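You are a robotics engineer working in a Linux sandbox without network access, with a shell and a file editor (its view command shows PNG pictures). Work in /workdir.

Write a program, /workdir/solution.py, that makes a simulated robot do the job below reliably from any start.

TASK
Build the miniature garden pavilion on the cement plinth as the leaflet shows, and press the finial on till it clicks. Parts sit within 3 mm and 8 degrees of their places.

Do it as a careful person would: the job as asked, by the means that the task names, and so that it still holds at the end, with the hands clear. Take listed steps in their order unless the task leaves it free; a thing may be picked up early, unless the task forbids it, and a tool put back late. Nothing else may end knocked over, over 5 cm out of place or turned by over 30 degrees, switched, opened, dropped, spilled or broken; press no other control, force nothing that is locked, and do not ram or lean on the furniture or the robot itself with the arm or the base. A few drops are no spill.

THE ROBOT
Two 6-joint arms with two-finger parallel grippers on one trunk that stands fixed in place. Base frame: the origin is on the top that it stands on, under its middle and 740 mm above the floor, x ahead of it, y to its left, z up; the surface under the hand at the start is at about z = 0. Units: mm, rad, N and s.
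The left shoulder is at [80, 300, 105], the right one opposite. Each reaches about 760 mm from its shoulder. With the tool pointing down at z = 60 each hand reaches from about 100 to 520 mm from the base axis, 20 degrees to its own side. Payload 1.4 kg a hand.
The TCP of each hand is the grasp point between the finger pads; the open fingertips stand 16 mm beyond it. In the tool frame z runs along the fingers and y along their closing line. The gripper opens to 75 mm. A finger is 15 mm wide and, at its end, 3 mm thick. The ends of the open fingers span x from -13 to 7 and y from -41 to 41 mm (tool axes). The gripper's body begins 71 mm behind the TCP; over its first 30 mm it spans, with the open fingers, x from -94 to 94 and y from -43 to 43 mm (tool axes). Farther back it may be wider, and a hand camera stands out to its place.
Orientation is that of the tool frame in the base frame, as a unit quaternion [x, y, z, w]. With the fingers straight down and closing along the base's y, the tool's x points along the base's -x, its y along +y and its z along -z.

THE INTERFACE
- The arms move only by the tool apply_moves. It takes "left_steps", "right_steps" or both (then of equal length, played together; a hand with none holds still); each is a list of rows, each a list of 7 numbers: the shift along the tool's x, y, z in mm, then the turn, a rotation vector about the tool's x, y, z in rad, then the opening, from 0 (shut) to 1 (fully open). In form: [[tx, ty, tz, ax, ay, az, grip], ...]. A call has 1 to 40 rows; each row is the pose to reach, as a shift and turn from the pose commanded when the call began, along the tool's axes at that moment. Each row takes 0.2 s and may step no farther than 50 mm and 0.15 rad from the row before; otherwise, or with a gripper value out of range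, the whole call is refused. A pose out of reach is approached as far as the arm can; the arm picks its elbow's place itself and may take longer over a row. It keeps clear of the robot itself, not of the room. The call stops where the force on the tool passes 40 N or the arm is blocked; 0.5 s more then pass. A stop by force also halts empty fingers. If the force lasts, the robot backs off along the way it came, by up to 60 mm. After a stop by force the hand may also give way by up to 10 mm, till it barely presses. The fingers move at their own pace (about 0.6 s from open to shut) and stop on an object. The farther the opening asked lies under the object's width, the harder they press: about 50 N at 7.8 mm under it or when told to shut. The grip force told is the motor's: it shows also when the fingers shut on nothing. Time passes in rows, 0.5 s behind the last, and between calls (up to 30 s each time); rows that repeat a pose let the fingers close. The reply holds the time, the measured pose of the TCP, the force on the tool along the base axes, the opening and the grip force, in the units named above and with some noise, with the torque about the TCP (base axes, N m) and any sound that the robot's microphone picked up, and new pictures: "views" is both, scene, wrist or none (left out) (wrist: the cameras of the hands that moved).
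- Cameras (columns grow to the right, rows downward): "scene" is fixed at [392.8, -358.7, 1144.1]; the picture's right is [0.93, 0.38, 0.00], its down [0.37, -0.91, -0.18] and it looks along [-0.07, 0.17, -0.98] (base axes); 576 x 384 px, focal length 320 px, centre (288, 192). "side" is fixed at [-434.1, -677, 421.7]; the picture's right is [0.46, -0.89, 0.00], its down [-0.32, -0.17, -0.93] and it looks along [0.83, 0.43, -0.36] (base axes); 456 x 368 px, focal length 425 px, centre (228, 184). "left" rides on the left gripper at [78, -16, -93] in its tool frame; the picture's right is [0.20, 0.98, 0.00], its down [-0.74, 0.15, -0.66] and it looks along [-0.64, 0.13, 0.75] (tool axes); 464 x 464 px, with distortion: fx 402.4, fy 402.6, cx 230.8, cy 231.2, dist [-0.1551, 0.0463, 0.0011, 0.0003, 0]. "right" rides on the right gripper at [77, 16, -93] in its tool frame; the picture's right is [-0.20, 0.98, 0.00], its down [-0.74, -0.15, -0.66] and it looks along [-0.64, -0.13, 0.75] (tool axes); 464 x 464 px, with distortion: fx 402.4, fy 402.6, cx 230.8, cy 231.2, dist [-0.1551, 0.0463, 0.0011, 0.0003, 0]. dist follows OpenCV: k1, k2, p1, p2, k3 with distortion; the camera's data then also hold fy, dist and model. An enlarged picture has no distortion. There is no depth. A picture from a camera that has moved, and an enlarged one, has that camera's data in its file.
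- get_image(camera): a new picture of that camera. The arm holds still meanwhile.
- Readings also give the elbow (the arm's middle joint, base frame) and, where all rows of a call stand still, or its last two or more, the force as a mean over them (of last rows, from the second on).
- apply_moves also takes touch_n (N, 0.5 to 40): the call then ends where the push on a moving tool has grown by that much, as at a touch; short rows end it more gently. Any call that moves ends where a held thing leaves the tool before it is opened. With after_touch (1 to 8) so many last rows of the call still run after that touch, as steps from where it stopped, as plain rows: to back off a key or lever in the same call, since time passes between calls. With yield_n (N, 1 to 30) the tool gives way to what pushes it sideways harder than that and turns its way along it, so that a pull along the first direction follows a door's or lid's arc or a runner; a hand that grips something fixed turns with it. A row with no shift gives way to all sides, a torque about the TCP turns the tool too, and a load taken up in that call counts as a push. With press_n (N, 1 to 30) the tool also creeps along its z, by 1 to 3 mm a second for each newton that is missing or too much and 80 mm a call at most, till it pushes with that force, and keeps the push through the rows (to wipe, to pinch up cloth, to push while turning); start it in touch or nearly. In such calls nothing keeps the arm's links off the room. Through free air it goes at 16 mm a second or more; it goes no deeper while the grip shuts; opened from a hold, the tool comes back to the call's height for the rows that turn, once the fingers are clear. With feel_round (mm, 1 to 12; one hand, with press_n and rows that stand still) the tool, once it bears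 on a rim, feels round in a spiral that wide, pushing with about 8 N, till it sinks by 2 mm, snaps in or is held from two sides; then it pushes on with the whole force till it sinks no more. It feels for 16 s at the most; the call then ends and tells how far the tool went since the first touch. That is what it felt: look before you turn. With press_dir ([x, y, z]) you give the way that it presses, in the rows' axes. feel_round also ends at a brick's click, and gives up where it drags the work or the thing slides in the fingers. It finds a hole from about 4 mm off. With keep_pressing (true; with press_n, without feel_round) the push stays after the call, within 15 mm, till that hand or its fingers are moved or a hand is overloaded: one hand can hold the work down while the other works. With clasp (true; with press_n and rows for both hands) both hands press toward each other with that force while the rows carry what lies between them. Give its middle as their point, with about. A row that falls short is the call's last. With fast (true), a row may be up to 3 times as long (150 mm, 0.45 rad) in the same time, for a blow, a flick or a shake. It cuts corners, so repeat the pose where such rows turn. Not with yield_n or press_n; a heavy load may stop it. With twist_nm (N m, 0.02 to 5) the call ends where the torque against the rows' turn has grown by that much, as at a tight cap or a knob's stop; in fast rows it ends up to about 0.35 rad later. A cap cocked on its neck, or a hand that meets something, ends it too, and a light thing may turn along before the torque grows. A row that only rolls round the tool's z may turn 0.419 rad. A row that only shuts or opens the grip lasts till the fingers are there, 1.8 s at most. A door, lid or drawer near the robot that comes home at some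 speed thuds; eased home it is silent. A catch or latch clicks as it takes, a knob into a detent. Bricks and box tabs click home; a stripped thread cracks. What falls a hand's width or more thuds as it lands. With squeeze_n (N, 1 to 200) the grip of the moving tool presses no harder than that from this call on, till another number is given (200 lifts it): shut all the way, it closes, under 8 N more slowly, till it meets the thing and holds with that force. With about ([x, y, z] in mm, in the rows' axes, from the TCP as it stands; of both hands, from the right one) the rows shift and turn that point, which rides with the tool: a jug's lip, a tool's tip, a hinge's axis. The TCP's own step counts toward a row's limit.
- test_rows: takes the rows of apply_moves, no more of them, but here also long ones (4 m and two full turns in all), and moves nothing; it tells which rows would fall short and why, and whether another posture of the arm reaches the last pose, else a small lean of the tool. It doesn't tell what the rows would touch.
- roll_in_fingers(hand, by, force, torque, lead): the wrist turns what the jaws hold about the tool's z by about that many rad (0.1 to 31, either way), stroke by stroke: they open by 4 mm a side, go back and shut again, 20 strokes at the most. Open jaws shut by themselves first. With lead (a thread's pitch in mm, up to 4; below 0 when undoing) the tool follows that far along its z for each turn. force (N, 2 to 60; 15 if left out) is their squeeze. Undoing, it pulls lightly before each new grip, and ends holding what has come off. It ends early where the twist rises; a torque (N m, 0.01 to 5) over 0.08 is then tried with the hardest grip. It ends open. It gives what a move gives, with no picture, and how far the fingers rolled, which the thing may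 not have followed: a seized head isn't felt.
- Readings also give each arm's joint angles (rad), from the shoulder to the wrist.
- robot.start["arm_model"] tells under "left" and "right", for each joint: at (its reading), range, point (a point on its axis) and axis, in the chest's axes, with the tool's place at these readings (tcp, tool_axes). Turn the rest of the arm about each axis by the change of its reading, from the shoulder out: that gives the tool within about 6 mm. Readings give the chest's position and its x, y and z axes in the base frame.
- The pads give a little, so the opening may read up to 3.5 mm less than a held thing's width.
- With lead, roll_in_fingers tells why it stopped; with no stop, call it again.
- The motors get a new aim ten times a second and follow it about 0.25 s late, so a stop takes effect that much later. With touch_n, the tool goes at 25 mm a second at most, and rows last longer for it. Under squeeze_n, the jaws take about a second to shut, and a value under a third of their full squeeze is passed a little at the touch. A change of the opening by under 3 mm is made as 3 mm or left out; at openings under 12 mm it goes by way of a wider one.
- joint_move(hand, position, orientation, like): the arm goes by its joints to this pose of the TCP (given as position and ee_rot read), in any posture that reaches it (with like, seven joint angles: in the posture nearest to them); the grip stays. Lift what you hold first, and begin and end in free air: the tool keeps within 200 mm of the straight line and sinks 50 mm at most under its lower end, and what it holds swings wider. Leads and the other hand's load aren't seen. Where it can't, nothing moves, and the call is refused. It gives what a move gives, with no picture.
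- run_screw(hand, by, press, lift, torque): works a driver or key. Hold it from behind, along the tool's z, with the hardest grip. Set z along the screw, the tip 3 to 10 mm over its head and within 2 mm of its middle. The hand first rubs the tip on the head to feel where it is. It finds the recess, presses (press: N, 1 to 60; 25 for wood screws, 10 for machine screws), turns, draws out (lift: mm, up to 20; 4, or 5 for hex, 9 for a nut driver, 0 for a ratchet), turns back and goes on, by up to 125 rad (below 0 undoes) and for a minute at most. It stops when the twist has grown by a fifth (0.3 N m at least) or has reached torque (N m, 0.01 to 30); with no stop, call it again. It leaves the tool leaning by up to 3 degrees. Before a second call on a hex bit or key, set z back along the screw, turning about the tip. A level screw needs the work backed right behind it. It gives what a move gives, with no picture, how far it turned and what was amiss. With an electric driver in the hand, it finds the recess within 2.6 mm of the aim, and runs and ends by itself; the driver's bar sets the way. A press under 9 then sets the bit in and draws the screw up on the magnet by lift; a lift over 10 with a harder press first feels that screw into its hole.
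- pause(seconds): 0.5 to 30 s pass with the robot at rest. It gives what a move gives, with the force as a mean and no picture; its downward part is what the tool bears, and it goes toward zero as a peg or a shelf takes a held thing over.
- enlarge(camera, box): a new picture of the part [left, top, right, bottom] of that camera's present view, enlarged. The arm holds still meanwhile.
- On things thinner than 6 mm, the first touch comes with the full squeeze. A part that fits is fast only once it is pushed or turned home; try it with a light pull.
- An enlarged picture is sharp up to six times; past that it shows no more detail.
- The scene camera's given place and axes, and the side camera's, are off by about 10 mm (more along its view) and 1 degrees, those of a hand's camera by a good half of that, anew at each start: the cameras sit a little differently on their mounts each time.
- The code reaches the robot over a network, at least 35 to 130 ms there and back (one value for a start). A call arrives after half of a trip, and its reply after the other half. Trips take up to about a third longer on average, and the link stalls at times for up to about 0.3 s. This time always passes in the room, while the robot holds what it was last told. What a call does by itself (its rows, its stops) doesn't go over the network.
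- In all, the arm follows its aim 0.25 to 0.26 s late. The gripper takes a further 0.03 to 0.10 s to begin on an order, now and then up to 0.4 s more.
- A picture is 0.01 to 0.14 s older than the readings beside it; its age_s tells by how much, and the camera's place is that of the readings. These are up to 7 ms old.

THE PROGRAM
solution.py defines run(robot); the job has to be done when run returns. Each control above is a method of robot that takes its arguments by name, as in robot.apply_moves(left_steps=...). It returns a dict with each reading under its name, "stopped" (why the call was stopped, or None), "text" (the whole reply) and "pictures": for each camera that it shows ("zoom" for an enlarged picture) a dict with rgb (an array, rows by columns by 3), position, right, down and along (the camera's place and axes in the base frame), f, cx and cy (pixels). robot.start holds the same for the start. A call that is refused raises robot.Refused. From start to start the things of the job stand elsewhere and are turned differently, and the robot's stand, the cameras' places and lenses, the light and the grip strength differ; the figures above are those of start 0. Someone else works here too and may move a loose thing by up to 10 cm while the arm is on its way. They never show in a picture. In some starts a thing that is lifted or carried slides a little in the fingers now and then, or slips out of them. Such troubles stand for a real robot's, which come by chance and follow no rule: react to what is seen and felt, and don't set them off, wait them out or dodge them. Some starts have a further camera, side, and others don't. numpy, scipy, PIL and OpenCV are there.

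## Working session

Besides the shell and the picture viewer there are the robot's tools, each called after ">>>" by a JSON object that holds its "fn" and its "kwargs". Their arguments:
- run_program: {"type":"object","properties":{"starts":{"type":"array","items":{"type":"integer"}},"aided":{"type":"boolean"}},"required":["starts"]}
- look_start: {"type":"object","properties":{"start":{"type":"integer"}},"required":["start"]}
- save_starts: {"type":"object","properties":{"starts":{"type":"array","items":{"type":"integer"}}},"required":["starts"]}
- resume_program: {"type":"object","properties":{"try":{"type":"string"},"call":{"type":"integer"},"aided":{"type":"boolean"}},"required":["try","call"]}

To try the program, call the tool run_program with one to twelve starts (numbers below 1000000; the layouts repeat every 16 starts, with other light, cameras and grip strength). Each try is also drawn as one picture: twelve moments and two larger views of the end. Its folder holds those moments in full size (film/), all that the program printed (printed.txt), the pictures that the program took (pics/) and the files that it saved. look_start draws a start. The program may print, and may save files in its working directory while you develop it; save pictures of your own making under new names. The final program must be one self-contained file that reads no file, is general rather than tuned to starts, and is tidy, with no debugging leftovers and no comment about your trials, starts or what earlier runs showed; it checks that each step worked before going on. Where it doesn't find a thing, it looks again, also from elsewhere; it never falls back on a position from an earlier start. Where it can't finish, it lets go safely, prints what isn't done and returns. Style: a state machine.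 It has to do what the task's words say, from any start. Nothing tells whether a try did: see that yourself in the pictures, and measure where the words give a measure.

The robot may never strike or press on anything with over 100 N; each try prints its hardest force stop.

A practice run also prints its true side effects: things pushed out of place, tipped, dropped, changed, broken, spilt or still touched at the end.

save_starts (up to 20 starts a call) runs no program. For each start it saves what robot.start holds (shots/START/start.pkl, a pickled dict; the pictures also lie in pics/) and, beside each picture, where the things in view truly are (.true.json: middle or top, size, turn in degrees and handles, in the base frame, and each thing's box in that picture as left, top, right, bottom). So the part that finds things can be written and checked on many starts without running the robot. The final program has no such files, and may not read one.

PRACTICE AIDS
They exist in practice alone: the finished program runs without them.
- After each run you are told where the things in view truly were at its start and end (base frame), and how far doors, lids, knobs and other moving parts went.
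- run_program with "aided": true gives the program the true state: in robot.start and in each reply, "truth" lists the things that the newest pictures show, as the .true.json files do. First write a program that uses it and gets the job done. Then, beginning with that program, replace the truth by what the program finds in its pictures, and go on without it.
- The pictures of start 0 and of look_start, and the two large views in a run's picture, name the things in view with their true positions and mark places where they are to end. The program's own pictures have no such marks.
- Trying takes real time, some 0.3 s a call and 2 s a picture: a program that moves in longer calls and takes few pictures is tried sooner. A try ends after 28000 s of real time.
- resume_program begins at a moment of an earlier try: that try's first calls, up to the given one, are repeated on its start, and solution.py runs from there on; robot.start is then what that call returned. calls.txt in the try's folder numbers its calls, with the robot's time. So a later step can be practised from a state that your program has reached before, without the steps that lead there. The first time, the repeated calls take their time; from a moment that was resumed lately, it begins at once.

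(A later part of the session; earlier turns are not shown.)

```bash
cd /workdir && cat src/60_world.py src/70_plan.py
```

```text
# ----------------------------------------------------------------------------
# The things on the table: keeping track of them, and finding them anew.
# ----------------------------------------------------------------------------

def level_grid(low, high, cell, z):
    return np.stack(np.meshgrid(np.arange(low[0], high[0], cell), np.arange(low[1], high[1], cell), z, indexing="ij"), -1)[:, :, 0]


def on_top(T, shift, degrees, play=0.1):
    """The covariance of a pose T that is unsure along the top, and by play against it."""
    return in_axes(T[:3, :3], spread((shift, shift, play), (play, play, degrees)))


def about_pads(T, covariance):
    """A covariance given at the finger pads along the tool's axes, for a thing with the pose T in the tool."""
    A = adjoint(inverse(T) @ pose(p=PAD))
    return A @ covariance @ A.T


class World:
    """loaded: whether the posts and panels have been placed in the holder; snug: whether a part lies so awkwardly
    that the arms make do with less room than usual."""
    REACH = np.array([(-100.0, -900.0), (900.0, 900.0)])
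    MAST = Shape().block(circle(40, n=12), 0, 900).block(circle(62, n=12), 0, 45)
    ARM_BASE = Shape().block(square(90, -20), 0, 110).block(rectangle(80, 210, -35), 0, 12)

    def __init__(self, robot):
        self.robot, self.belief, self.sounds = robot, Belief(), []
        self.arms = [Arm(robot, self.belief, side, self.sounds) for side in ("left", "right")]
        first = robot.start["pictures"]["scene"]
        self.scene = Camera(self.belief, None, told_pose(first), spread((7, 7, 13), 0.8), first)
        self.leaflet, self.plinth, self.rack = [Thing(self.belief, kind) for kind in (LEAFLET, PLINTH, RACK)]
        self.parts = [Thing(self.belief, place.kind) for step in LEAFLET_STEPS for place in step]
        self.things = [self.leaflet, self.plinth, self.rack] + sorted(self.parts, key=lambda part: -part.shape.radius)
        self.fixtures = [(self.MAST, np.eye(4))] + [(self.ARM_BASE, flat_pose(*arm.chain.base[:2])) for arm in self.arms]
        self.overview, self.loaded, self.snug = None, False, False

    @property
    def clicked(self):
        """Whether the finial was heard to click on, and not to pop off again."""
        return bool(self.sounds) and self.sounds[-1] != "pop"

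    @property
    def pick_play(self):
        """By how much the fingers open wider than what they are to take."""
        return 9 if self.snug else PICK_PLAY

    def held(self, thing):
        return any(arm.held is thing for arm in self.arms)

    def top(self):
        """The corners of the table top, as far as it shows or things stand on it."""
        if self.overview is None:
            return self.REACH
        grid = level_grid(*self.REACH, 10, 0)
        blue = cv2.morphologyEx(self.overview.at(self.overview.mask(TOP), grid), cv2.MORPH_OPEN, np.ones((7, 7))) > 0.5
        corners = [carry(thing.T, thing.shape.corners) for thing in self.things if thing.known]
        points = np.vstack([grid[blue], *corners, *(each - 100 * Y for each in corners)])
        return np.array([points.min(0)[:2], points.max(0)[:2]])

    def other(self, arm):
        return next(each for each in self.arms if each is not arm)

    def room(self, arm, without=(), extra=(), now=False):
        """What this arm has to keep clear of, with the other one at home. Walls bound the top ahead and to the right.
        now: with both arms where they are, and free to leave from there."""
        bodies = [(thing.shape, thing.T) for thing in self.things if thing.known and not self.held(thing) and thing not in without]
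        other, ((_, right), (far, left)) = self.other(arm), self.top()
        spheres = other.balls(other.q if now else other.HOME)
        if now and other.held:
            spheres = np.vstack([spheres, carry(other.held.T, other.held.shape.skin[:15])])
        room = Room(self.fixtures + bodies + list(extra), [(-380, right + 30), (far, left + 150)], spheres, 95 if self.snug else 130)
        if now:
            room.cramped = np.maximum(10 - room.measure(arm, arm.q, arm.opening, arm.load())[1], 0)
        return room

    def ground(self, points):
        """How high the top, or the plinth or the holder on it, is under these points."""
        heights = np.zeros(points.shape[:-1])
        for support in self.plinth, self.rack:
            local = carry(inverse(support.T), points)
            for corners in support.shape.solids * support.known:
                inside = ((local > corners.min(0)) & (local < corners.max(0)))[..., :2].all(-1)
                heights = np.maximum(heights, inside * corners[:, 2].max())
        return heights

    def headroom(self, thing):
        return self.room(self.arms[0], without=[thing]).headroom(carry(thing.T, thing.shape.skin))

    def side_views(self, arm, things):
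        """Postures in which the other hand's camera sees these things well and from another side than this arm's, the best first."""
        idle, point = self.other(arm), things[-1].middle
        covers = [(thing.shape, thing.T, -0.12) for thing in self.things if thing.known] + [(*cover, 2) for cover in arm.covers()]

        def merit(q):
            tool = idle.tool_at(q)
            camera, shown = tool @ idle.camera.local, 0
            for thing in things:
                skin = thing.shape.skin
                points = carry(thing.T, skin[skin[:, 2] < 45][:100] if thing is things[-1] else skin[:100])
                seen = carry(inverse(camera), points)
                hidden = [(np.abs(seen[:, :2]) > 0.6 * seen[:, 2:]).any(1)]
                for shape, T, halo in covers + [(gripper_shape(round(FULL_GAP)), tool, 5)]:
                    hidden.append(shape.hides(carry(inverse(T), points), carry(inverse(T), camera[:3, 3]), halo))
                shown += np.sqrt(1 - np.any(hidden, 0).mean()) * (1 if thing is things[-1] else 1 / (len(things) - 1))
            ray = unit(camera[:3, 3] - point)
            return 6 * shown - length(camera[:3, 3] - point) / 300 - 1.5 * (ray @ unit(arm.camera.T[:3, 3] - point)) ** 2 - ray[2] ** 2

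        room, usual = self.room(idle, now=True), self.room(idle, now=True)
        for room.apart in 185, 155, 130:
            postures = sorted(viewpoints(idle, room, point, 280, 700, 40, aslant=True), key=merit, reverse=True)
            yield from (q for q in postures[:6] if route(idle, usual, q) is not None)

    def seat(self, place):
        """A place's pose in the room, going by where the parts that hold it there have come to stand."""
        holders = [part for part in self.parts if part.place and part.kind is place.on
                   and length((part.place.T - place.T)[:2, 3]) < 75]
        if not holders:
            return self.plinth.T @ place.T
        marks = [(0, 0, 90)] if place.on is POST else at_height(CORNERS, place.T[2, 3] - holders[0].place.T[2, 3])
        ideal = np.vstack([carry(part.place.T, marks) for part in holders])
        real = np.vstack([carry(part.local, marks) for part in holders])
        a, b = [(points - points.mean(0))[:, :2] @ [1, 1j] for points in (ideal, real)]
        middle = ideal.mean(0) + np.clip((real - ideal).mean(0), [-3, -3, -0.5], [3, 3, 1.2])
        fitted = flat_pose(*middle, np.angle(b @ a.conj())) @ flat_pose(*-ideal.mean(0))
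        return self.plinth.T @ fitted @ place.T

    def sits(self, part, place):
        """Whether a part is down in its seat, which leaves it no play to the sides."""
        off = gap(nearest_equal(part.kind, self.seat(place), part.T), part.T)
        return part.known and length(off[:2]) < 4.5 and abs(off[2]) < (5 if part.kind is FINIAL else 2.7) and length(off[3:]) < 4.5 * DEG

    def sight(self, thing, view, covered=True):
        """The thing as it is expected in the view, with all that may hide it."""
        back, beside, before = inverse(view.camera.T), [], []
        for other in self.things * covered:
            in_line = Balls(other.middle[None], other.shape.radius).hides(thing.middle[None], view.camera.T[:3, 3], thing.shape.radius)
            if other is thing or not other.known or not in_line[0]:
                continue
            if self.held(thing) or self.held(other):
                before.append((other.shape, back @ other.T, 0.5))
            else:
                beside.append((other.shape, inverse(thing.T) @ other.T, -0.12))
        for arm in self.arms:
            if view.camera is arm.camera:
                before.append((gripper_shape(round(arm.gap)), back @ arm.tool.T, 0.8))
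            elif view.camera is self.scene:
                before.append((Balls(arm.balls(arm.q), 45), back, 0))
            elif thing is arm.held:
                beside += [(shape, inverse(thing.T) @ T, 1) for shape, T in arm.covers()]
            else:
                before += [(shape, back @ T, 2) for shape, T in arm.covers()]
        return Sight(view, thing.shape, back @ thing.T, thing.covariance(view.camera), beside, before)

    def take_in(self, frame, sight):
        noise = 0.08 + 0.22 * length(sight.T[:3, 3]) / min(sight.view.f, 900) + 4 * (frame is self.leaflet)
        floor = spread(noise, max(noise / sight.shape.radius / DEG, 0.06))
        same_spot = self.held(frame) and frame.parent is sight.view.camera.parent
        ray = (1 if same_spot else 0.25) * (sight.shape.middle - inverse(sight.T)[:3, 3]) / sight.shape.radius
        floor[:3, :3] += np.outer(ray, ray)
        self.belief.learn(frame, sight.view.camera, sight.T, sight.information, sight.pull, floor)

    def doubts(self, thing, view):
        """How a thing may have been disturbed since it was last seen. Each entry: the covariance of that,
        the merit under which the expected pose is doubted, and the merit that another pose has to reach."""
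        if self.held(thing):
            play, least = about_pads(thing.local, spread((4, 0.4, 4), (1.5, 7, 1.5))), 0.55 if thing.parent is view.camera.parent else 0.7
            return [(play, 0.8, least), (5 * play, 0.45, max(least, 0.62))]
        if thing.parent is None:
            return [(on_top(thing.T, 8, 5), 0.8, 0.55)]
        if thing.astray:
            return [(spread(3, (5, 5, 15)), 0.8, 0.55)]
        return [(spread((1, 1, 2.5), (2.5, 2.5, 1)), 0.55 if thing.parent is self.rack else 0.75, 0.55)]

    def observe(self, thing, view):
        """Learns from the view. True: the thing is there; False: it is not; None: the view can't tell."""
        sight, colour = self.sight(thing, view), thing.kind.colour
        if sight.sample() < 14:
            return None
        in_sight, added = sight.shares(colour)[0], spread(0, 0)
        sight.search()
        there = sight.is_of(colour) or sight.merit > 0.47 and len(sight.points) > 80
        for play, enough, least in self.doubts(thing, view) if not thing.place or in_sight > 0.3 and thing.kind is not POST else ():
            if sight.merit < enough:
                wide = Sight(view, thing.shape, sight.expected, thing.covariance(view.camera) + play, sight.beside, sight.before).search()
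                if wide.merit > max(sight.merit + 0.12, least) and wide.evidence > sight.evidence and wide.is_of(colour):
                    sight, added, there = wide, play, True
        if there:
            thing.loosen(added)
            self.take_in(thing, sight)
            return True
        return False if in_sight > 0.25 else None

    def observe_fingers(self, arm, view):
        """Learns how the camera sits on the hand."""
        sight = Sight(view, gripper_shape(round(arm.gap, 1)), inverse(arm.camera.local), arm.tool.covariance(arm.camera))
        if sight.search().merit > 0.5:
            self.take_in(arm.tool, sight)

    def spots(self, kind, view):
        """Where the view shows a patch of this kind's colour and size that nothing else accounts for."""
        mask, back = view.mask(kind.colour).copy(), inverse(view.camera.T)
        taken = [carry(thing.T, thing.shape.corners) for thing in self.things
                 if thing.known and (thing is self.leaflet or thing.kind.colour.is_like(kind.colour))]
        taken += [carry(T, solid) for shape, T in self.fixtures for solid in shape.solids if solid[:, 2].max() < 200]
        disc = at_height(circle(52, n=12), 0) @ back[:3, :3]
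        taken += [ball + disc for arm in self.arms if view.camera is not arm.camera for ball in arm.balls(arm.q)]
        for corners in taken:
            if (carry(back, corners)[:, 2] > 10).all():
                outline = cv2.convexHull(view.project(carry(back, corners)).astype(np.int32))
                cv2.polylines(cv2.fillConvexPoly(mask, outline, 0), [outline], True, 0, 4)
        cell = max(kind.shape.radius / 8, 2.5)
        grid = level_grid(*(self.top() + (0 if kind is LEAFLET else [[25], [-25]])), cell, min(kind.shape.middle[2], 15))
        grid[..., 2] += self.ground(grid)
        level, size = view.at(mask, grid), kind.shape.radius / cell
        score = np.subtract(*(cv2.GaussianBlur(level, (0, 0), size * k, borderType=cv2.BORDER_CONSTANT) for k in (0.65, 1.2)))
        peaks = (score == cv2.dilate(score, np.ones((int(size) + 2,) * 2))) & (score > max(0.015, 0.2 * score.max()))
        return grid[peaks][np.argsort(-score[peaks])[:6]]

    def close_up(self, view, point, radius):
        """A sharper view of something that shows too small in the scene camera's."""
        seen = carry(inverse(view.camera.T), point)
        if view.camera is not self.scene or radius * view.f / seen[2] > 40:
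            return view
        box = box_around(self.robot.start["pictures"]["scene"], seen, 0)
        return View(self.robot.enlarge(camera="scene", box=box)["pictures"]["zoom"], self.scene)

    def raised(self, thing, T):
        """Whether a part at T lies on the plinth or the holder, or against them."""
        return thing in self.parts and self.ground(carry(T, thing.shape.skin)).any()

    def trial(self, thing, view, T, covariance, count, draws):
        """Searches for a thing near the pose T; returns how sure it is to be there, and the sight."""
        thing.reset(None, T, covariance)
        sight = self.sight(thing, view).search(count, draws)
        in_sight, coloured = sight.shares(thing.kind.colour)
        apart = max(sight.apartness(thing.kind.colour) / 0.5, 0.85 * self.raised(thing, T))
        return sight.merit * min(1, len(sight.points) / 25, in_sight / 0.5, coloured / 0.4, apart), sight

    def find(self, thing, whole, rests, either_way=False, least=0.5):
        """Searches all of a view for a thing that lies in one of these ways. First it tries where the thing may have
        fallen, and with either_way where it is believed to lie, as it is and turned end for end."""
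        kind, radius = thing.kind, thing.shape.radius
        self.lose(thing)
        last, last_yaw = (thing.parent, thing.local, thing.covariance(thing.parent)), yaw_of(thing.T)
        believed = [thing.T, flat_pose(*thing.middle, np.pi) @ pose(p=-thing.middle) @ thing.T] * either_way
        tried = [self.trial(thing, whole, T, on_top(T, 5, 5, 1), 2, 40) for T in believed]
        tried += [self.trial(thing, self.close_up(whole, T[:3, 3], radius), T, spread(6, 8), 4, 120) for T in thing.fallen]
        spots = list(self.spots(kind, whole))
        for T in thing.fallen[-1:]:
            near = carry(T, kind.shape.middle) + at_height(np.vstack([(0, 0), circle(24, n=6), circle(46, n=11)]), 0)
            spots += [(x, y, z) for (x, y, _), z in zip(near, self.ground(near)) if z]
        for spot in map(np.array, spots):
            if any(merit > 0.75 for merit, _ in tried):
                break
            view, guesses = self.close_up(whole, spot, radius), []
            for rest in rests:
                for yaw in kind.yaws(rest, last_yaw):
                    T = flat_pose(*spot[:2], self.ground(spot[None])[0], yaw) @ rest
                    thing.reset(None, T, on_top(T, 2 + radius / 5, 6))
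                    guesses += [(score, view.camera.T @ T) for score, T in self.sight(thing, view, False).guesses(1)]
            for _, T in sorted(guesses, key=lambda each: -each[0])[:5]:
                tried.append(self.trial(thing, view, T, on_top(T, 2 + radius / 40, 5, 6 if self.raised(thing, T) else 1), 1, 12))
        merit, sight = max(tried, key=lambda each: each[0], default=(0, None))
        if merit <= least:
            thing.reset(*last)
            return False
        T = whole.camera.T @ sight.T
        if self.raised(thing, T):
            support = min(self.plinth, self.rack, key=lambda support: length(support.middle - T[:3, 3]))
            thing.reset(support, inverse(support.T) @ T, spread(4, 6))
            thing.known, thing.sunk = True, max(-self.headroom(thing), 0)
        else:
            self.lay(thing, T, 100, 30)
        self.take_in(thing, sight)
        thing.astray = thing.parent is not None
        return True

    def lay(self, thing, T, shift, degrees):
        """Takes a thing to lie on the top, in the way that is nearest to T."""
        T, rest = max(((equal, rest) for equal in thing.kind.equals(T) for rest in thing.kind.rests), key=lambda pair: pair[0][2, :3] @ pair[1][2, :3])
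        T = flat_pose(*carry(T, thing.shape.middle)[:2], 0, yaw_of(T @ inverse(rest))) @ rest
        thing.reset(None, T, on_top(T, shift, degrees, 0.1 if lean_of(rest) < 0.1 else 0.7))
        thing.known, thing.sunk = True, 0

    def lose(self, thing):
        thing.known, thing.place = False, None

    def let_fall(self, part, place):
        """Takes a part to have fallen from where it last was: straight down, or into its place if that was under it."""
        self.lose(part)
        below = shifted(part.T, -Z * max(self.headroom(part), 0))
        seats = [nearest_equal(part.kind, self.seat(place), below)] if place else []
        part.fallen = [seat for seat in seats if length((seat - below)[:2, 3]) < 15] + [below]
        part.reset(None, below, spread(6, 8))

    def review(self, view):
        """Checks all that lies loose. The plinth and the holder, which may be covered, count as moved only if they show elsewhere."""
        for thing in self.things:
            if thing.known and thing.parent is None and self.observe(thing, view) is False:
                self.lose(thing)
                if thing in (self.plinth, self.rack):
                    self.find(thing, view, thing.kind.rests)
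                    thing.known = True

    def find_missing(self, view):
        """Searches a view for all that is missing, first in the slot that it was last seen in; returns whether everything is known then."""
        for thing in self.things:
            if not thing.known and thing.parent is not None:
                thing.known = bool(self.observe(thing, view))
            if not thing.known and (self.loaded or thing.kind not in (POST, SCREEN, RAILING)):
                rests = thing.kind.rests[::-1] if thing.kind is FINIAL else thing.kind.rests
                self.find(thing, view, rests if thing.fallen else rests[:1])
                if not (thing.known or thing.fallen) and self.loaded and rests[1:]:
                    self.find(thing, view, rests[1:], least=0.5 if thing.kind is FINIAL else 0.65)
                if thing is self.rack and thing.known and not self.loaded:
                    self.load_rack(view)
        return all(thing.known for thing in self.things)

    def load_rack(self, view):
        """Takes the posts and panels to stand in the holder, which is turned the way that shows them."""
        def redness(T):
            return sum(view.at(view.mask(RED), carry(T @ slot.T, POST.shape.skin)).mean() for slot in RACK_SLOTS if slot.kind is POST)

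        T = max(RACK.equals(self.rack.T), key=redness)
        self.rack.reset(None, T, on_top(T, 20, 3))
        self.observe(self.rack, view)
        for slot in RACK_SLOTS:
            part = next(part for part in self.parts if part.kind is slot.kind and not part.known)
            part.reset(self.rack, slot.T, spread((0.6, 0.6, 0.3), (0.6, 0.6, 0.5)))
            part.known, part.sunk = True, slot.depth
        self.loaded = True

    def scene_view(self):
        """The scene camera's picture, enlarged piece by piece where it shows the table."""
        whole = self.robot.get_image(camera="scene")["pictures"]["scene"]
        view, tiles = View(whole, self.scene), []
        pixels = view.project(carry(inverse(self.scene.T), level_grid(*self.top(), 20, 30))).reshape(-1, 2)
        step = view.size // 3
        for corner in np.unique(pixels[view.contains(pixels)] // step, axis=0) * step:
            box = np.r_[np.maximum(corner - 3, 0), np.minimum(corner + step + 3, view.size)]
            tiles.append(self.robot.enlarge(camera="scene", box=box.astype(int).tolist())["pictures"]["zoom"])
        return View(mosaic(whole, tiles, 3), self.scene)


# ----------------------------------------------------------------------------
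# Choosing the hand and the grasp that take a part to its place.
# ----------------------------------------------------------------------------

LEEWAY_COSTS = np.inf, np.inf, 3, 1.5, 0.5, 0


class Errand:
    """One pick and one put. pick: the tool's pose in the part's frame; put: the part's pose at the end.
    place: None for a stop on the table top. drop: how far the part is left to slide down by itself."""

    def __init__(self, cost, arm, part, grasp, pick, put, place=None, drop=0.0):
        self.cost, self.arm, self.part, self.grasp, self.place, self.drop = cost, arm, part, grasp, place, drop
        self.pick, self.put = inverse(part.T) @ pick, put @ inverse(grasp.T)


def pick_costs(world, arm, part):
    """For each grasp: what it costs to take the part by it, and the tool's pose for that.
    Close to the arm's own base, the robot is asked what it allows."""
    grasps = grasps_of(part.kind)
    if world.held(part):
        costs = np.where((grasps == nearest_grasp(part)) & (arm.held is part), 4.0, np.inf)
        return costs, np.array([part.T @ grasp.T for grasp in grasps])
    room = world.room(arm)
    room.cramped[0] = 36
    costs, tools = grasp_costs(arm, room, part.kind, part.T, grasps, part.sunk + 4, world.pick_play)
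    for k in np.flatnonzero(np.isfinite(costs)):
        q = arm.solve(tools[k])
        if room.measure(arm, q, FULL_GAP)[1][0] < 16:
            costs[k] += LEEWAY_COSTS[arm.leeway(q)]
    return costs + [grasp.cost for grasp in grasps], tools


def nearest_grasp(part):
    """The grasp that is most like the way in which a held part sits in the fingers."""
    pads = pose(p=PAD)
    return min(grasps_of(part.kind), key=lambda grasp: length(gap(pads, part.local @ grasp.T @ pads) * [1, 1, 1, 40, 40, 40]))


def put_costs(world, arm, place, built=()):
    """For each grasp: what it costs to put a part in this place, the tool's pose there and the drop that is left."""
    options = []
    for drop in (0, 15, 30, 45, 60) if place.depth > 50 else (0, 4) if place.depth > 10 else (0,):
        T = shifted(world.seat(place), Z * drop)
        room = world.room(arm, extra=[(place.kind.shape, T)] + [(other.kind.shape, world.seat(other)) for other in built])
        costs, tools = grasp_costs(arm, room, place.kind, T, grasps_of(place.kind), place.depth + 5 - drop, PUT_PLAY)
        options.append((costs + drop / 20 + 0.3 * (drop > 0), tools, np.full(len(costs), drop)))
    best = np.argmin([costs for costs, _, _ in options], 0)
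    return [np.array(each)[best, np.arange(len(best))] for each in zip(*options)]


def hardest_first(world, places):
    """The place that would be hardest to reach once the others are filled."""
    def cost(place):
        others = [other for other in places if other is not place]
        return min(np.min(put_costs(world, arm, place, others)[0] + [grasp.cost for grasp in grasps_of(place.kind)]) for arm in world.arms)

    return max(places, key=cost) if len(places) > 1 else places[0]


def dislike(arm, grasps, shunned):
    """What each grasp costs for being like those that have failed."""
    return np.array([sum(3 / (1 + abs(grasp.tilt - other.tilt) / 10) for hand, other in shunned if hand is arm) for grasp in grasps])


def plan_press(world, place, finial, shunned):
    """The best errand that takes the finial on its pin by the bulb, where the fingers can't slide down it."""
    errands = []
    for arm in world.arms:
        costs, tools = grasp_costs(arm, world.room(arm), FINIAL, finial.T, BULB_GRASPS, 4, PICK_PLAY)
        costs += dislike(arm, BULB_GRASPS, shunned) + [grasp.cost for grasp in BULB_GRASPS]
        errands += [Errand(cost, arm, finial, grasp, tool, tool, place) for cost, grasp, tool in zip(costs, BULB_GRASPS, tools)]
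    return cheapest(errands)


def cheapest(errands):
    return min((errand for errand in errands if np.isfinite(errand.cost)), key=lambda errand: errand.cost, default=None)


def plan(world, place, parts, shunned):
    """The best errand that brings one of these parts to the place, or at least nearer to it; None if there is none."""
    grasps = grasps_of(place.kind)
    puts = {arm: put_costs(world, arm, place) for arm in world.arms}
    picks = {(arm, part): pick_costs(world, arm, part) for arm in world.arms for part in parts}
    errands = []
    for (arm, part), (costs, tools) in picks.items():
        costs += dislike(arm, grasps, shunned) * (2 if world.held(part) else 1)
        k = np.argmin(costs + puts[arm][0])
        errands.append(Errand(costs[k] + puts[arm][0][k], arm, part, grasps[k], tools[k], puts[arm][1][k], place, puts[arm][2][k]))
    best = min(errands, key=lambda errand: errand.cost)
    part = min(parts, key=lambda part: min(picks[arm, part][0].min() for arm in world.arms))
    if best.cost > 13:
        errands += stopovers(world, part, {arm: picks[arm, part] for arm in world.arms}, puts)
    return cheapest(errands) or (plan_set_down(world, part) if world.held(part) else None)


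def plan_set_down(world, part):
    """The best errand that gets a held part onto the top, in whatever way."""
    return cheapest(stopovers(world, part, {arm: pick_costs(world, arm, part) for arm in world.arms}, {}))


def stopovers(world, part, picks, puts):
    """Errands that set a part down on the top where it can be taken anew, by either hand, as puts need it.
    Without puts it may also be set down as it hangs from upright fingers."""
    kind, grasps, random = part.kind, grasps_of(part.kind), np.random.default_rng(0)
    rests = kind.rests + ([] if puts else [kind.shape.resting(tool_axes(0, 0) @ part.local[:3, :3])])
    rooms = {arm: world.room(arm, without=[part]) for arm in world.arms}
    ring = at_height(np.vstack([circle(kind.shape.radius * k + 15) for k in (0, 0.5, 1)]), 6)

    def best_grasp(T, costs, play):
        options = []
        for arm in world.arms:
            some = np.flatnonzero(np.isfinite(costs[arm]))
            there, tools = grasp_costs(arm, rooms[arm], kind, T, grasps[some], 4, play)
            options += [(costs[arm][k] + cost, arm, k, tool) for k, cost, tool in zip(some, there, tools)]
        return min(options, key=lambda option: option[0], default=(np.inf,))

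    errands, onward_costs = [], {arm: puts[arm][0] + [grasp.cost for grasp in grasps] for arm in puts}
    for spot in random.uniform(*(world.top() + [[130], [-130]]), (500, 2)):
        lying = random.integers(len(rests)) * (lean_of(part.T) > 0.5 or kind is FINIAL or not puts)
        T = flat_pose(*spot, 0, random.uniform(0, 2 * np.pi)) @ rests[lying]
        if len(errands) < 25 and rooms[world.arms[0]].freedom(ring + [*spot, 0], 0):
            onward = best_grasp(T, onward_costs, PICK_PLAY)[0] if puts else 0
            cost, *way = best_grasp(T, {arm: picks[arm][0] for arm in world.arms}, PUT_PLAY) if np.isfinite(onward) else (np.inf,)
            if np.isfinite(cost):
                arm, k, tool = way
                errands.append(Errand(cost + onward + 2 + 2 * (lying > 0) + 8 * (kind in (SCREEN, RAILING)), arm, part, grasps[k], picks[arm][1][k], tool))
    return errands
```

```bash
cd /workdir && cat src/45_arm.py src/50_room.py
```

```text
# ----------------------------------------------------------------------------
# Driving an arm whose joints are soft, stick, and stand off their readings.
# ----------------------------------------------------------------------------

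class Trouble(Exception):
    """A step did not go as it should."""


class Joints(Frame):
    """The tool's pose as the joints give it. What is learnt is how far each joint stands from its reading:
    by a fixed angle, by its give under load, and by its backlash."""
    USUAL = np.array([[0, 0, 0, 0, 0, 0], [0, 0.04, 0.04, 0.4, 0.4, 0.4], [-0.12, -0.06, -0.06, -0.06, -0.06, -0.06]]) * DEG
    DOUBT = np.array([[1, 1.5, 1.5, 2, 2, 2], [0, 0.05, 0.05, 0.25, 0.25, 0.25], [0.12, 0.08, 0.08, 0.1, 0.1, 0.1]]) * DEG

    def __init__(self, belief, parent, chain):
        super().__init__(belief, parent, np.eye(4), np.diag(self.DOUBT.ravel() ** 2))
        self.chain, self.terms = chain, self.USUAL
        self.read(*np.zeros((3, 6)))

    def read(self, q, drive, push):
        """drive: which way each motor pulls, from -1 to 1; push: its torque beyond weight and friction, in N m."""
        self.q, self.push, self.causes = q, push, np.array([np.ones(6), self.chain.weight(q) - push, drive])
        self.change(np.zeros(self.terms.size))

    def change(self, by):
        self.terms = self.terms + by.reshape(self.terms.shape)
        self.offsets = (self.terms * self.causes).sum(0)
        self.local = self.chain.forward(self.q + self.offsets)

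    def own_rates(self):
        J = adjoint(pose(self.local[:3, :3].T)) @ self.chain.jacobian(self.q + self.offsets)
        return np.hstack([J * cause for cause in self.causes])


class Arm:
    HOME = np.array([0, -56, 140, -52, 90, 0]) * DEG
    FRICTION = np.array([0.35, 0.85, 1.2, 0.8, 0.7, 0.5]) * DEG
    STIFFNESS = np.array([100, 85, 85, 15, 15, 15]) * 1000.0
    FOLD = np.array([0, 0, 1, 1, 0, 0]) * DEG
    SLACK = spread(0.5, 0.12)

    def __init__(self, robot, belief, side, sounds):
        self.robot, self.side, self.camera_side = robot, side, 1 if side == "right" else -1
        self.chain = Chain(robot.start, side)
        about_base = adjoint(pose(p=self.chain.base))
        self.stand = Frame(belief, None, np.eye(4), about_base @ spread((1, 1, 2), (0.9, 0.9, 0.3)) @ about_base.T)
        self.joints = Joints(belief, self.stand, self.chain)
        self.hand = Frame(belief, self.joints, np.eye(4), spread(2, 0.5))
        self.tool = Frame(belief, self.hand, np.eye(4), self.SLACK)
        self.aim, self.opening, self.held = np.array(robot.start[side + "_joint angles"])[JOINTS], FULL_GAP, None
        self.skew, self.sounds, self.adrift = np.zeros(3), sounds, False
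        self.note(robot.start)
        self.forget_lag()
        self.told_mount = inverse(self.chain.forward(self.q)) @ told_pose(robot.start["pictures"][side])
        self.camera = Camera(belief, self.tool, self.told_mount, spread((2.5, 3.5, 7), 0.3), robot.start["pictures"][side])

    @property
    def q(self):
        return self.joints.q

    def read(self, T):
        """Takes a new reading of the tool's pose; what was known of its slack fades as the joints move.
        Toward full stretch the pose tells little about the joints, and their own readings stand in."""
        q = self.chain.solve(T)
        q = q if (np.abs(q - self.angles) < 5 * DEG).all() else self.angles
        lag = self.aim - q
        push = np.sign(lag) * np.maximum(np.abs(lag) - 1.4 * self.FRICTION, 0) * self.STIFFNESS / 1000
        moved = np.abs(q - self.q).max() / DEG + 10 * np.abs(push - self.joints.push).max()
        self.tool.fade(np.exp(-moved / 50 - 0.15 * min(moved, 1)), self.SLACK)
        self.joints.read(q, np.clip(lag / self.FRICTION, -1, 1), push)

    def listen(self, reply):
        self.sounds += re.findall("snap|click|pop", str(reply.get("heard")))

    def note(self, reply):
        self.reply, self.gap = reply, reply[self.side + "_finger_gap"]
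        self.angles = np.array(reply[self.side + "_joint angles"])[JOINTS]
        self.listen(reply)
        by_joints = self.chain.forward(self.angles)[:3, :3]
        told = Rotation.from_quat(reply[self.side + "_ee_rot"]).as_matrix()
        self.read(pose(nearest_rotation(by_joints + told), reply[self.side + "_position"] + self.skew))

    def solve(self, T):
        """The joint readings at which the tool truly has the pose T."""
        return self.chain.solve(inverse(self.stand.T) @ T @ inverse(self.hand.local @ self.tool.local)) - self.joints.offsets

    def tool_at(self, q):
        return self.stand.T @ self.chain.forward(q + self.joints.offsets) @ (self.hand.local @ self.tool.local)

    def bones(self, q):
        return carry(self.stand.T, self.chain.bones(q + self.joints.offsets))

    def balls(self, q):
        """Points that fill the arm and its hand, to within 45 mm."""
        hand = np.array([(x, y, z) for x, z in ((0, -10), (-60, -65), (0, -75)) for y in (-40, 40)] + [(75, 0, -100)])
        return np.concatenate([self.bones(q), carry(self.tool_at(q), hand)], -2)

    def load(self):
        """Points on what the hand holds, in its tool's frame."""
        return self.held and carry(self.held.local, np.vstack([self.held.shape.corners[::3], self.held.shape.skin[::4]]))

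    def covers(self):
        """(shape, pose) of the hand and the arm, as they hide things from the other hand's camera."""
        return [(gripper_shape(round(self.gap)), self.tool.T), (Balls(np.vstack([self.bones(self.q), self.camera.T[:3, 3]]), 40), np.eye(4))]

    def picture(self, point=None, radius=np.inf):
        """A view from the hand's camera, of a ball or of all that it sees; enlarging takes the distortion out.
        The camera's place tells the tool's pose best, and skew keeps the other readings in line with it."""
        seen = Z if point is None else carry(inverse(self.camera.T), point)
        reply = self.robot.enlarge(camera=self.side, box=box_around(self.robot.start["pictures"][self.side], seen, radius))
        self.listen(reply)
        picture = reply["pictures"]["zoom"]
        T = told_pose(picture) @ inverse(self.told_mount)
        self.skew = self.skew + 0.7 * np.clip((T - self.chain.forward(self.q))[:3, 3], -3, 3)
        self.read(T)
        return View(picture, self.camera)

    def within_reach(self, postures):
        if not np.isfinite(postures).all():
            raise Trouble(f"the {self.side} arm can't reach that far")
        return postures

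    def rows(self, aims):
        """Joint aims as the robot takes them: as steps from the present aim."""
        origin = self.chain.forward(self.aim)
        return {self.side + "_steps": [[*gap(origin, T).tolist(), self.opening / FULL_GAP] for T in self.chain.forward(aims)]}

    def leeway(self, q):
        """Asks the robot by how many degrees, up to 5, elbow and wrist could fold beyond a posture."""
        aims = np.vstack([np.linspace(self.aim, q, 11)[1:], q + np.arange(1, 6)[:, None] * self.FOLD])
        short = re.search(r"short: row ([\d, ]+)", self.robot.test_rows(**self.rows(aims))["text"])
        barred = [int(row) - 10 for row in re.findall(r"\d+", short[1])] if short else []
        return min([max(degrees - 1, 0) for degrees in barred if degrees >= 0], default=5)

    def play(self, aims):
        """Sends joint aims, one a row; returns why the robot stopped, or None."""
        aims = self.within_reach(np.vstack([self.aim, aims]))
        tools, rows = self.chain.forward(aims), []
        for k in range(1, len(aims)):
            step = gap(tools[k - 1], tools[k])
            rows += list(np.linspace(aims[k - 1], aims[k], int(max(length(step[:3]) / 45, length(step[3:]) / 0.135)) + 2)[1:])
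        for first in range(0, len(rows), 40):
            batch = np.array(rows[first:first + 40])
            reply = self.robot.apply_moves(**self.rows(batch))
            short = next((reply[key] for key in reply if key.startswith(self.side + " hand out of reach")), None)
            stopped, self.adrift = reply["stopped"] or short, self.adrift or bool(short)
            self.aim = np.array(reply[self.side + "_joint angles"])[JOINTS] if stopped else batch[-1]
            self.note(reply)
            if stopped:
                return stopped

    def play_through(self, aims):
        stopped = self.play(aims)
        if stopped:
            raise Trouble(f"the {self.side} arm was stopped: {stopped}")

    def lead(self, path, pace):
        """Aims for a joint path at pace mm a row, each ahead of its joint by as much as that is known to lag;
        and which way each joint moves last, or 0 if that is hardly at all."""
        path = self.within_reach(np.vstack([self.q, path]))
        steps = np.maximum(np.linalg.norm(np.diff(self.chain.forward(path)[:, :3, 3], axis=0), axis=1),
                           np.abs(np.diff(path, axis=0)).max(1) * 400)
        marks = np.r_[0, np.cumsum(steps + 1e-6)]
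        at = np.linspace(0, marks[-1], int(marks[-1] / pace) + 2)
        path = np.stack([np.interp(at, marks, joint) for joint in path.T], 1)
        aims, ways, run = [], np.zeros(6), np.zeros(6)
        for before, q in zip(path, path[1:]):
            now = np.where(np.abs(q - before) > 0.04 * DEG, np.sign(q - before), ways)
            ways, run = now, np.where(now == ways, run, 0) + np.abs(q - before)
            aims.append(q + (self.lag[1] * (1 + ways) + self.lag[-1] * (1 - ways)) / 2)
        return aims, ways * (run > 0.6 * DEG)

    def move(self, path, pace=40.0, rest=2):
        """Follows a joint path; if it rests for some rows at the end, it learns how far the joints lag."""
        aims, ways = self.lead(path, pace)
        self.play_through(aims + aims[-1:] * rest)
        for way, lag in self.lag.items() if rest else ():
            lag += 0.4 * (ways == way) * np.clip(self.aim - self.q - lag, -0.8 * DEG, 0.8 * DEG)

    def run_up(self, goal):
        """Comes to a posture with all joints from the same side each time, so that their lag repeats and is learnt."""
        J = self.chain.jacobian(goal)[:3]
        backs = np.array([(a, -1.3, b, c, d, 1) for a in (-0.7, 0.7) for b in (-1, 1) for c in (-1, 1) for d in (-1, 1)]) * DEG
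        shifts = backs @ J.T
        back = backs[(np.linalg.norm(shifts[:, :2], axis=1) + 3 * np.maximum(7 - shifts[:, 2], 0)).argmin()]
        aims, aim = self.lead([goal + back], 6)[0], goal + np.where(back < 0, self.lag[1], self.lag[-1])
        self.play_through(aims + aims[-1:] * 3 + [aim + back * part for part in (0.75, 0.5, 0.25, 0, 0, 0, 0, 0)])
        for lag in self.lag.values():
            lag += 0.4 * np.clip(goal - self.q, -0.8 * DEG, 0.8 * DEG)

    def jump(self, q):
        """Goes to a posture by the robot's own means, which also sets its aim for certain."""
        T = self.chain.forward(q)
        self.note(self.robot.joint_move(hand=self.side, position=T[:3, 3].tolist(), like=np.insert(q, 2, 0).tolist(),
                                        orientation=Rotation.from_matrix(T[:3, :3]).as_quat().tolist()))
        self.aim, self.adrift = q, False

    def anchor(self):
        """In free air: sets the robot's aim anew if it may have come apart from the one that is kept here."""
        if self.adrift or (np.abs(self.aim - self.angles) > self.FRICTION + 2.2 * DEG).any():
            self.jump(self.angles)
            self.forget_lag()

    def forget_lag(self):
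        self.lag = {1: self.FRICTION.copy(), -1: -self.FRICTION}

    def lean(self, point, force):
        """How far the aim has to lie beyond the joints for the tool to put this force on a point."""
        return force @ self.chain.jacobian(self.q + self.joints.offsets, point)[:3] / self.STIFFNESS

    def strive(self, goal):
        """One step toward a posture against a load: the aim moves on by most of what is missing."""
        return self.play(self.aim + 0.8 * (goal - self.q) * np.array([[1 / 3], [2 / 3], [1], [1]]))

    def relax(self):
        """Eases the aim back to where the arm is, so that it neither pushes nor moves when the fingers open."""
        for _ in range(8):
            beyond = (np.abs(self.aim - self.q) - self.FRICTION).max() / DEG
            if beyond < 1.5 or self.play(np.linspace(self.aim, (self.aim + self.q) / 2, int(beyond) + 2)[1:]):
                break
        self.play(np.linspace(self.aim, self.q + (self.lag[1] + self.lag[-1]) / 2, 3)[1:])

    def grip(self, opening):
        self.opening = opening
        self.play([self.aim] * 3)


# ----------------------------------------------------------------------------
# Planning: a height map of what stands on the table, and ways that keep clear of it.
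# ----------------------------------------------------------------------------

class Room:
    """bodies: (shape, pose) pairs; bounds: the part of the room that the arms keep to; spheres: the other arm,
    which they keep so far apart from; cramped: by how much each of the clearances may fall short."""
    CELL, ORIGIN, SIZE = 2.0, np.array([-400.0, -1000.0]), (660, 1000)
    MARGINS = np.array([2, 6, 12, 20, 32, 46, 52, 60, 70])
    FLOOR, LINK = -1.0, 5
    COSTS = np.array([np.inf, 3.0, 1.0, 0.25, 0.0])

    def __init__(self, bodies, bounds, spheres, apart):
        self.spheres, self.apart, self.cramped = spheres, apart, np.zeros(3)
        self.top = np.full(self.SIZE, 900.0, np.float32)
        low, high = self.cells(np.array(bounds))
        self.top[low[0]:high[0], low[1]:high[1]] = self.FLOOR
        for shape, T in bodies:
            for corners, faces in zip(shape.solids, shape.faces):
                self.paint(carry(T, corners), faces @ inverse(T))
        maps, grown, steps = [], self.top, 0
        for margin in self.MARGINS:
            while steps * self.CELL < margin:
                grown = cv2.dilate(grown, cv2.getStructuringElement((cv2.MORPH_RECT, cv2.MORPH_CROSS, cv2.MORPH_CROSS)[steps % 3], (3, 3)))
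                steps += 1
            maps.append(grown + (0.75 * margin - 0.5))
        self.maps = np.array(maps, np.float32)

    def cells(self, points):
        return np.clip(((points[..., :2] - self.ORIGIN) / self.CELL + 0.5).astype(int), 0, np.array(self.SIZE) - 1)

    def paint(self, corners, faces):
        low, high = self.cells(corners.min(0)), self.cells(corners.max(0)) + 1
        grid = np.stack(np.mgrid[low[0]:high[0], low[1]:high[1]], -1) * self.CELL + self.ORIGIN
        slope = np.where(np.abs(faces[:, 2]) < 1e-3, 1e-3, faces[:, 2])
        z = -(grid @ faces[:, :2].T + faces[:, 3] - 0.05) / slope
        top, bottom = z[..., slope > 0].min(-1), z[..., slope < 0].max(-1)
        patch = self.top[low[0]:high[0], low[1]:high[1]]
        np.maximum(patch, np.where(top >= bottom, top, self.FLOOR), out=patch)

    def freedom(self, points, grades):
        """For each set of points: 0 if one is closer than its margin, up to 4 if all keep three margins more."""
        cells = self.cells(points)
        cells = cells[..., 0] * self.SIZE[1] + cells[..., 1] + grades * self.top.size
        return sum((points[..., 2] > self.maps.take(cells + k * self.top.size)).all(-1).astype(int) for k in range(4))

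    def headroom(self, points):
        """How far points could sink before one meets something; below 0 if they stick in something."""
        return (points[:, 2] - self.maps[0][tuple(self.cells(points).T)]).min()

    def measure(self, arm, q, opening, load=None):
        """For each posture: its freedom, and its clearances from the arm itself, the other arm and the upright joint's axis."""
        def nearest(points, centres):
            return np.linalg.norm(points[..., None, :] - centres[..., None, :, :], axis=-1).min((-1, -2))

        points, grades = gripper_cloud(round(opening), arm.camera_side)
        if load is not None:
            points, grades = np.vstack([points, load]), np.r_[grades, np.zeros(len(load), int)]
        tools, bones = arm.tool_at(q), arm.bones(q)
        points, palm, camera = [carry(tools, each) for each in (points, PALM[None], arm.told_mount[None, :3, 3] - 25 * Z)]
        skin, upper_arm = points[..., 5::12, :], np.concatenate([bones[..., :1, :] - 55 * Z, bones[..., :8, :]], -2)
        own = np.min([nearest(palm, upper_arm) - 124, nearest(camera, upper_arm) - 70, nearest(skin, upper_arm) - 50], 0)
        other = np.minimum(nearest(np.concatenate([palm, bones], -2), self.spheres), nearest(np.concatenate([camera, skin], -2), self.spheres) + 40)
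        freedom = np.minimum(self.freedom(points, grades), self.freedom(bones[..., 3:, :], self.LINK))
        return freedom, np.stack([own, other - self.apart, arm.chain.outreach(q) - 40], -1)

    def cost(self, arm, q, opening, load=None):
        """What each posture costs for coming near things, the other arm or the arm itself."""
        freedom, clearances = self.measure(arm, q, opening, load)
        return self.COSTS[np.minimum(freedom, np.clip((clearances + self.cramped).min(-1) // 8 + 1, 0, 4).astype(int))]


def rising(arm, tools, straight):
    """Joint paths away from tool poses: straight up, then by the shoulder alone, which is always in reach."""
    column = arm.solve(shifted(tools[..., None, :, :], Z * np.linspace(0, straight, int(straight / 14) + 2)[:, None]))
    lever = np.linalg.norm(tools[..., :2, 3] - arm.chain.base[:2], axis=-1)
    swing = np.array([10, 22, 36, 52]) / np.maximum(lever[..., None], 250)
    return np.concatenate([column, column[..., -1:, :] - swing[..., None] * np.eye(6)[SHOULDER]], -2)


def approach_costs(arm, room, tools, straight, opening):
    """What it costs to bring the tool down to each of these poses, and away again."""
    paths = rising(arm, tools, straight)
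    costs = arm.chain.strain(paths).max(-1)
    for pick in slice(0, 1), slice(1, None):
        open_ = np.isfinite(costs)
        if open_.any():
            costs[open_] += room.cost(arm, paths[open_][:, pick], opening).mean(-1)
    return costs


def route(arm, room, goal, escape=4):
    """A joint path through free air from where the arm is to goal, or None.
    escape: for how many of its first steps it may be too near to something."""
    def through(*stops):
        stops = [arm.q, *stops, goal]
        legs = [np.linspace(a, b, int(np.abs(b - a).max() / (1.6 * DEG)) + 2)[1:] for a, b in zip(stops, stops[1:])]
        path = np.vstack(legs)
        costs = room.cost(arm, path, arm.opening, arm.load())
        leaving = np.logical_and.accumulate(~np.isfinite(costs)) & (np.arange(len(path)) < escape)
        return np.where(leaving, 10, costs).sum() + 0.03 * len(path), path

    def raised(q, degrees):
        return np.clip(q - np.eye(6)[SHOULDER] * degrees * DEG, *(arm.chain.limits + [0.08, -0.08]).T)

    room.cramped[0] = max(room.cramped[0], 10 - room.measure(arm, goal, arm.opening, arm.load())[1][0])
    tries = [through()]
    for first, last in (5, 5), (12, 12), (22, 22), (35, 35), (10, 35), (35, 10), (55, 55):
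        if min(cost for cost, _ in tries) > 0.03 * len(tries[0][1]) + 1.2:
            tries.append(through(raised(arm.q, first), raised(goal, last)))
    random = np.random.default_rng(0)
    if not np.isfinite(min(cost for cost, _ in tries)):
        tries.append(through(raised(arm.q, 10), np.r_[arm.q[0], arm.HOME[1:]], np.r_[goal[0], arm.HOME[1:]], raised(goal, 10)))
    for _ in range(60):
        if not np.isfinite(min(cost for cost, _ in tries)):
            middle = raised((arm.q + goal + arm.HOME) / 3 + random.normal(size=6) * 0.4, 0)
            tries.append(through(raised(arm.q, random.uniform(0, 30)), middle, raised(goal, random.uniform(0, 30))))
    cost, path = min(tries, key=lambda each: each[0])
    return path if np.isfinite(cost) else None


def viewpoints(arm, room, point, nearest, farthest, count, aslant=False):
    """Postures, as unlike each other as may be, in which the hand's camera looks at a point from well clear of things.
    aslant: more from the side than from above, and with the point anywhere around the picture's middle."""
    random, mount, n = np.random.default_rng(int(arm.reply["t"])), arm.camera.local, 900 if aslant else 300
    bearing = np.arctan2(*(point - arm.chain.base)[1::-1])
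    R = tool_axes(bearing + random.uniform(-1, 1, n) * (95 if aslant else 60) * DEG, random.uniform(-10 if aslant else -25, 42, n) * DEG)
    seen = np.c_[random.uniform((-0.3, -0.4), (0.3, 0.15), (n, 2)) * aslant, np.ones(n)] * random.uniform(nearest, farthest, (n, 1))
    tools = pose(R, point - (R @ carry(mount, seen)[..., None])[..., 0])
    postures = arm.solve(tools)
    costs = approach_costs(arm, room, shifted(tools, -Z * 40), 0, FULL_GAP) + arm.chain.strain(postures)
    costs[postures[:, ELBOW] + arm.chain.crook < 25 * DEG] = np.inf
    postures = postures[np.argsort(costs)[:min(np.isfinite(costs).sum(), 8 * count)]]
    chosen = list(postures[:1])
    while 0 < len(chosen) < min(count, len(postures)):
        chosen.append(postures[np.linalg.norm(postures[:, None] - chosen, axis=2).min(1).argmax()])
    return chosen


class Grasp:
    """A pinch at (x, y, z) across a width, with the hand's heading and tilt in degrees, on a part that
    stands upright or lies in one of its other ways. T: the tool's pose in the part's frame.
    It costs more the more it is tilted, and the nearer the part's foot comes to the edge of the camera's picture."""

    def __init__(self, kind, tilt, x, y, z, heading, width, cost, lying=0):
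        R = tool_axes(heading * DEG, tilt * DEG)
        self.T = (inverse(kind.rests[lying]) if lying else np.eye(4)) @ pose(R, np.array([x, y, z]) - R @ PAD)
        foot = PAD - z * R[2] - [79, 0, -94]
        off_centre = 41 + np.arctan2(foot[0], foot[2]) / DEG
        self.tilt, self.width = tilt, width
        self.cost = cost + (min(abs(tilt - 12), 60) / 40) ** 2 + 3 * (tilt < -40) + np.clip((off_centre - 21) / 6, 0, 1.5) ** 2


@lru_cache(maxsize=None)
def grasps_of(kind):
    return np.array([Grasp(kind, tilt, *hold) for hold in kind.holds for tilt in range(-120, 121, 10)])


BULB_GRASPS = np.array([Grasp(FINIAL, tilt, 0, 0, 18.5, 0, 13, 0) for tilt in range(0, 71, 10)])


def grasp_costs(arm, room, kind, T, grasps, straight, play):
    """For each of these grasps on a part at T: the cost of its best way in, and the tool's pose for that."""
    tools = kind.equals(T) @ np.array([grasp.T for grasp in grasps]).reshape(-1, 1, 4, 4)
    widths, costs = np.array([grasp.width for grasp in grasps]), np.full(tools.shape[:2], np.inf)
    for width in set(widths):
        some = (widths == width)[:, None] & (tools[..., 2, 2] < 0.3) & (np.abs(tools[..., 2, 1]) < 0.4)
        costs[some] = approach_costs(arm, room, tools[some], straight, min(width + play, FULL_GAP))
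    return costs.min(1), tools[np.arange(len(tools)), costs.argmin(1)]
```

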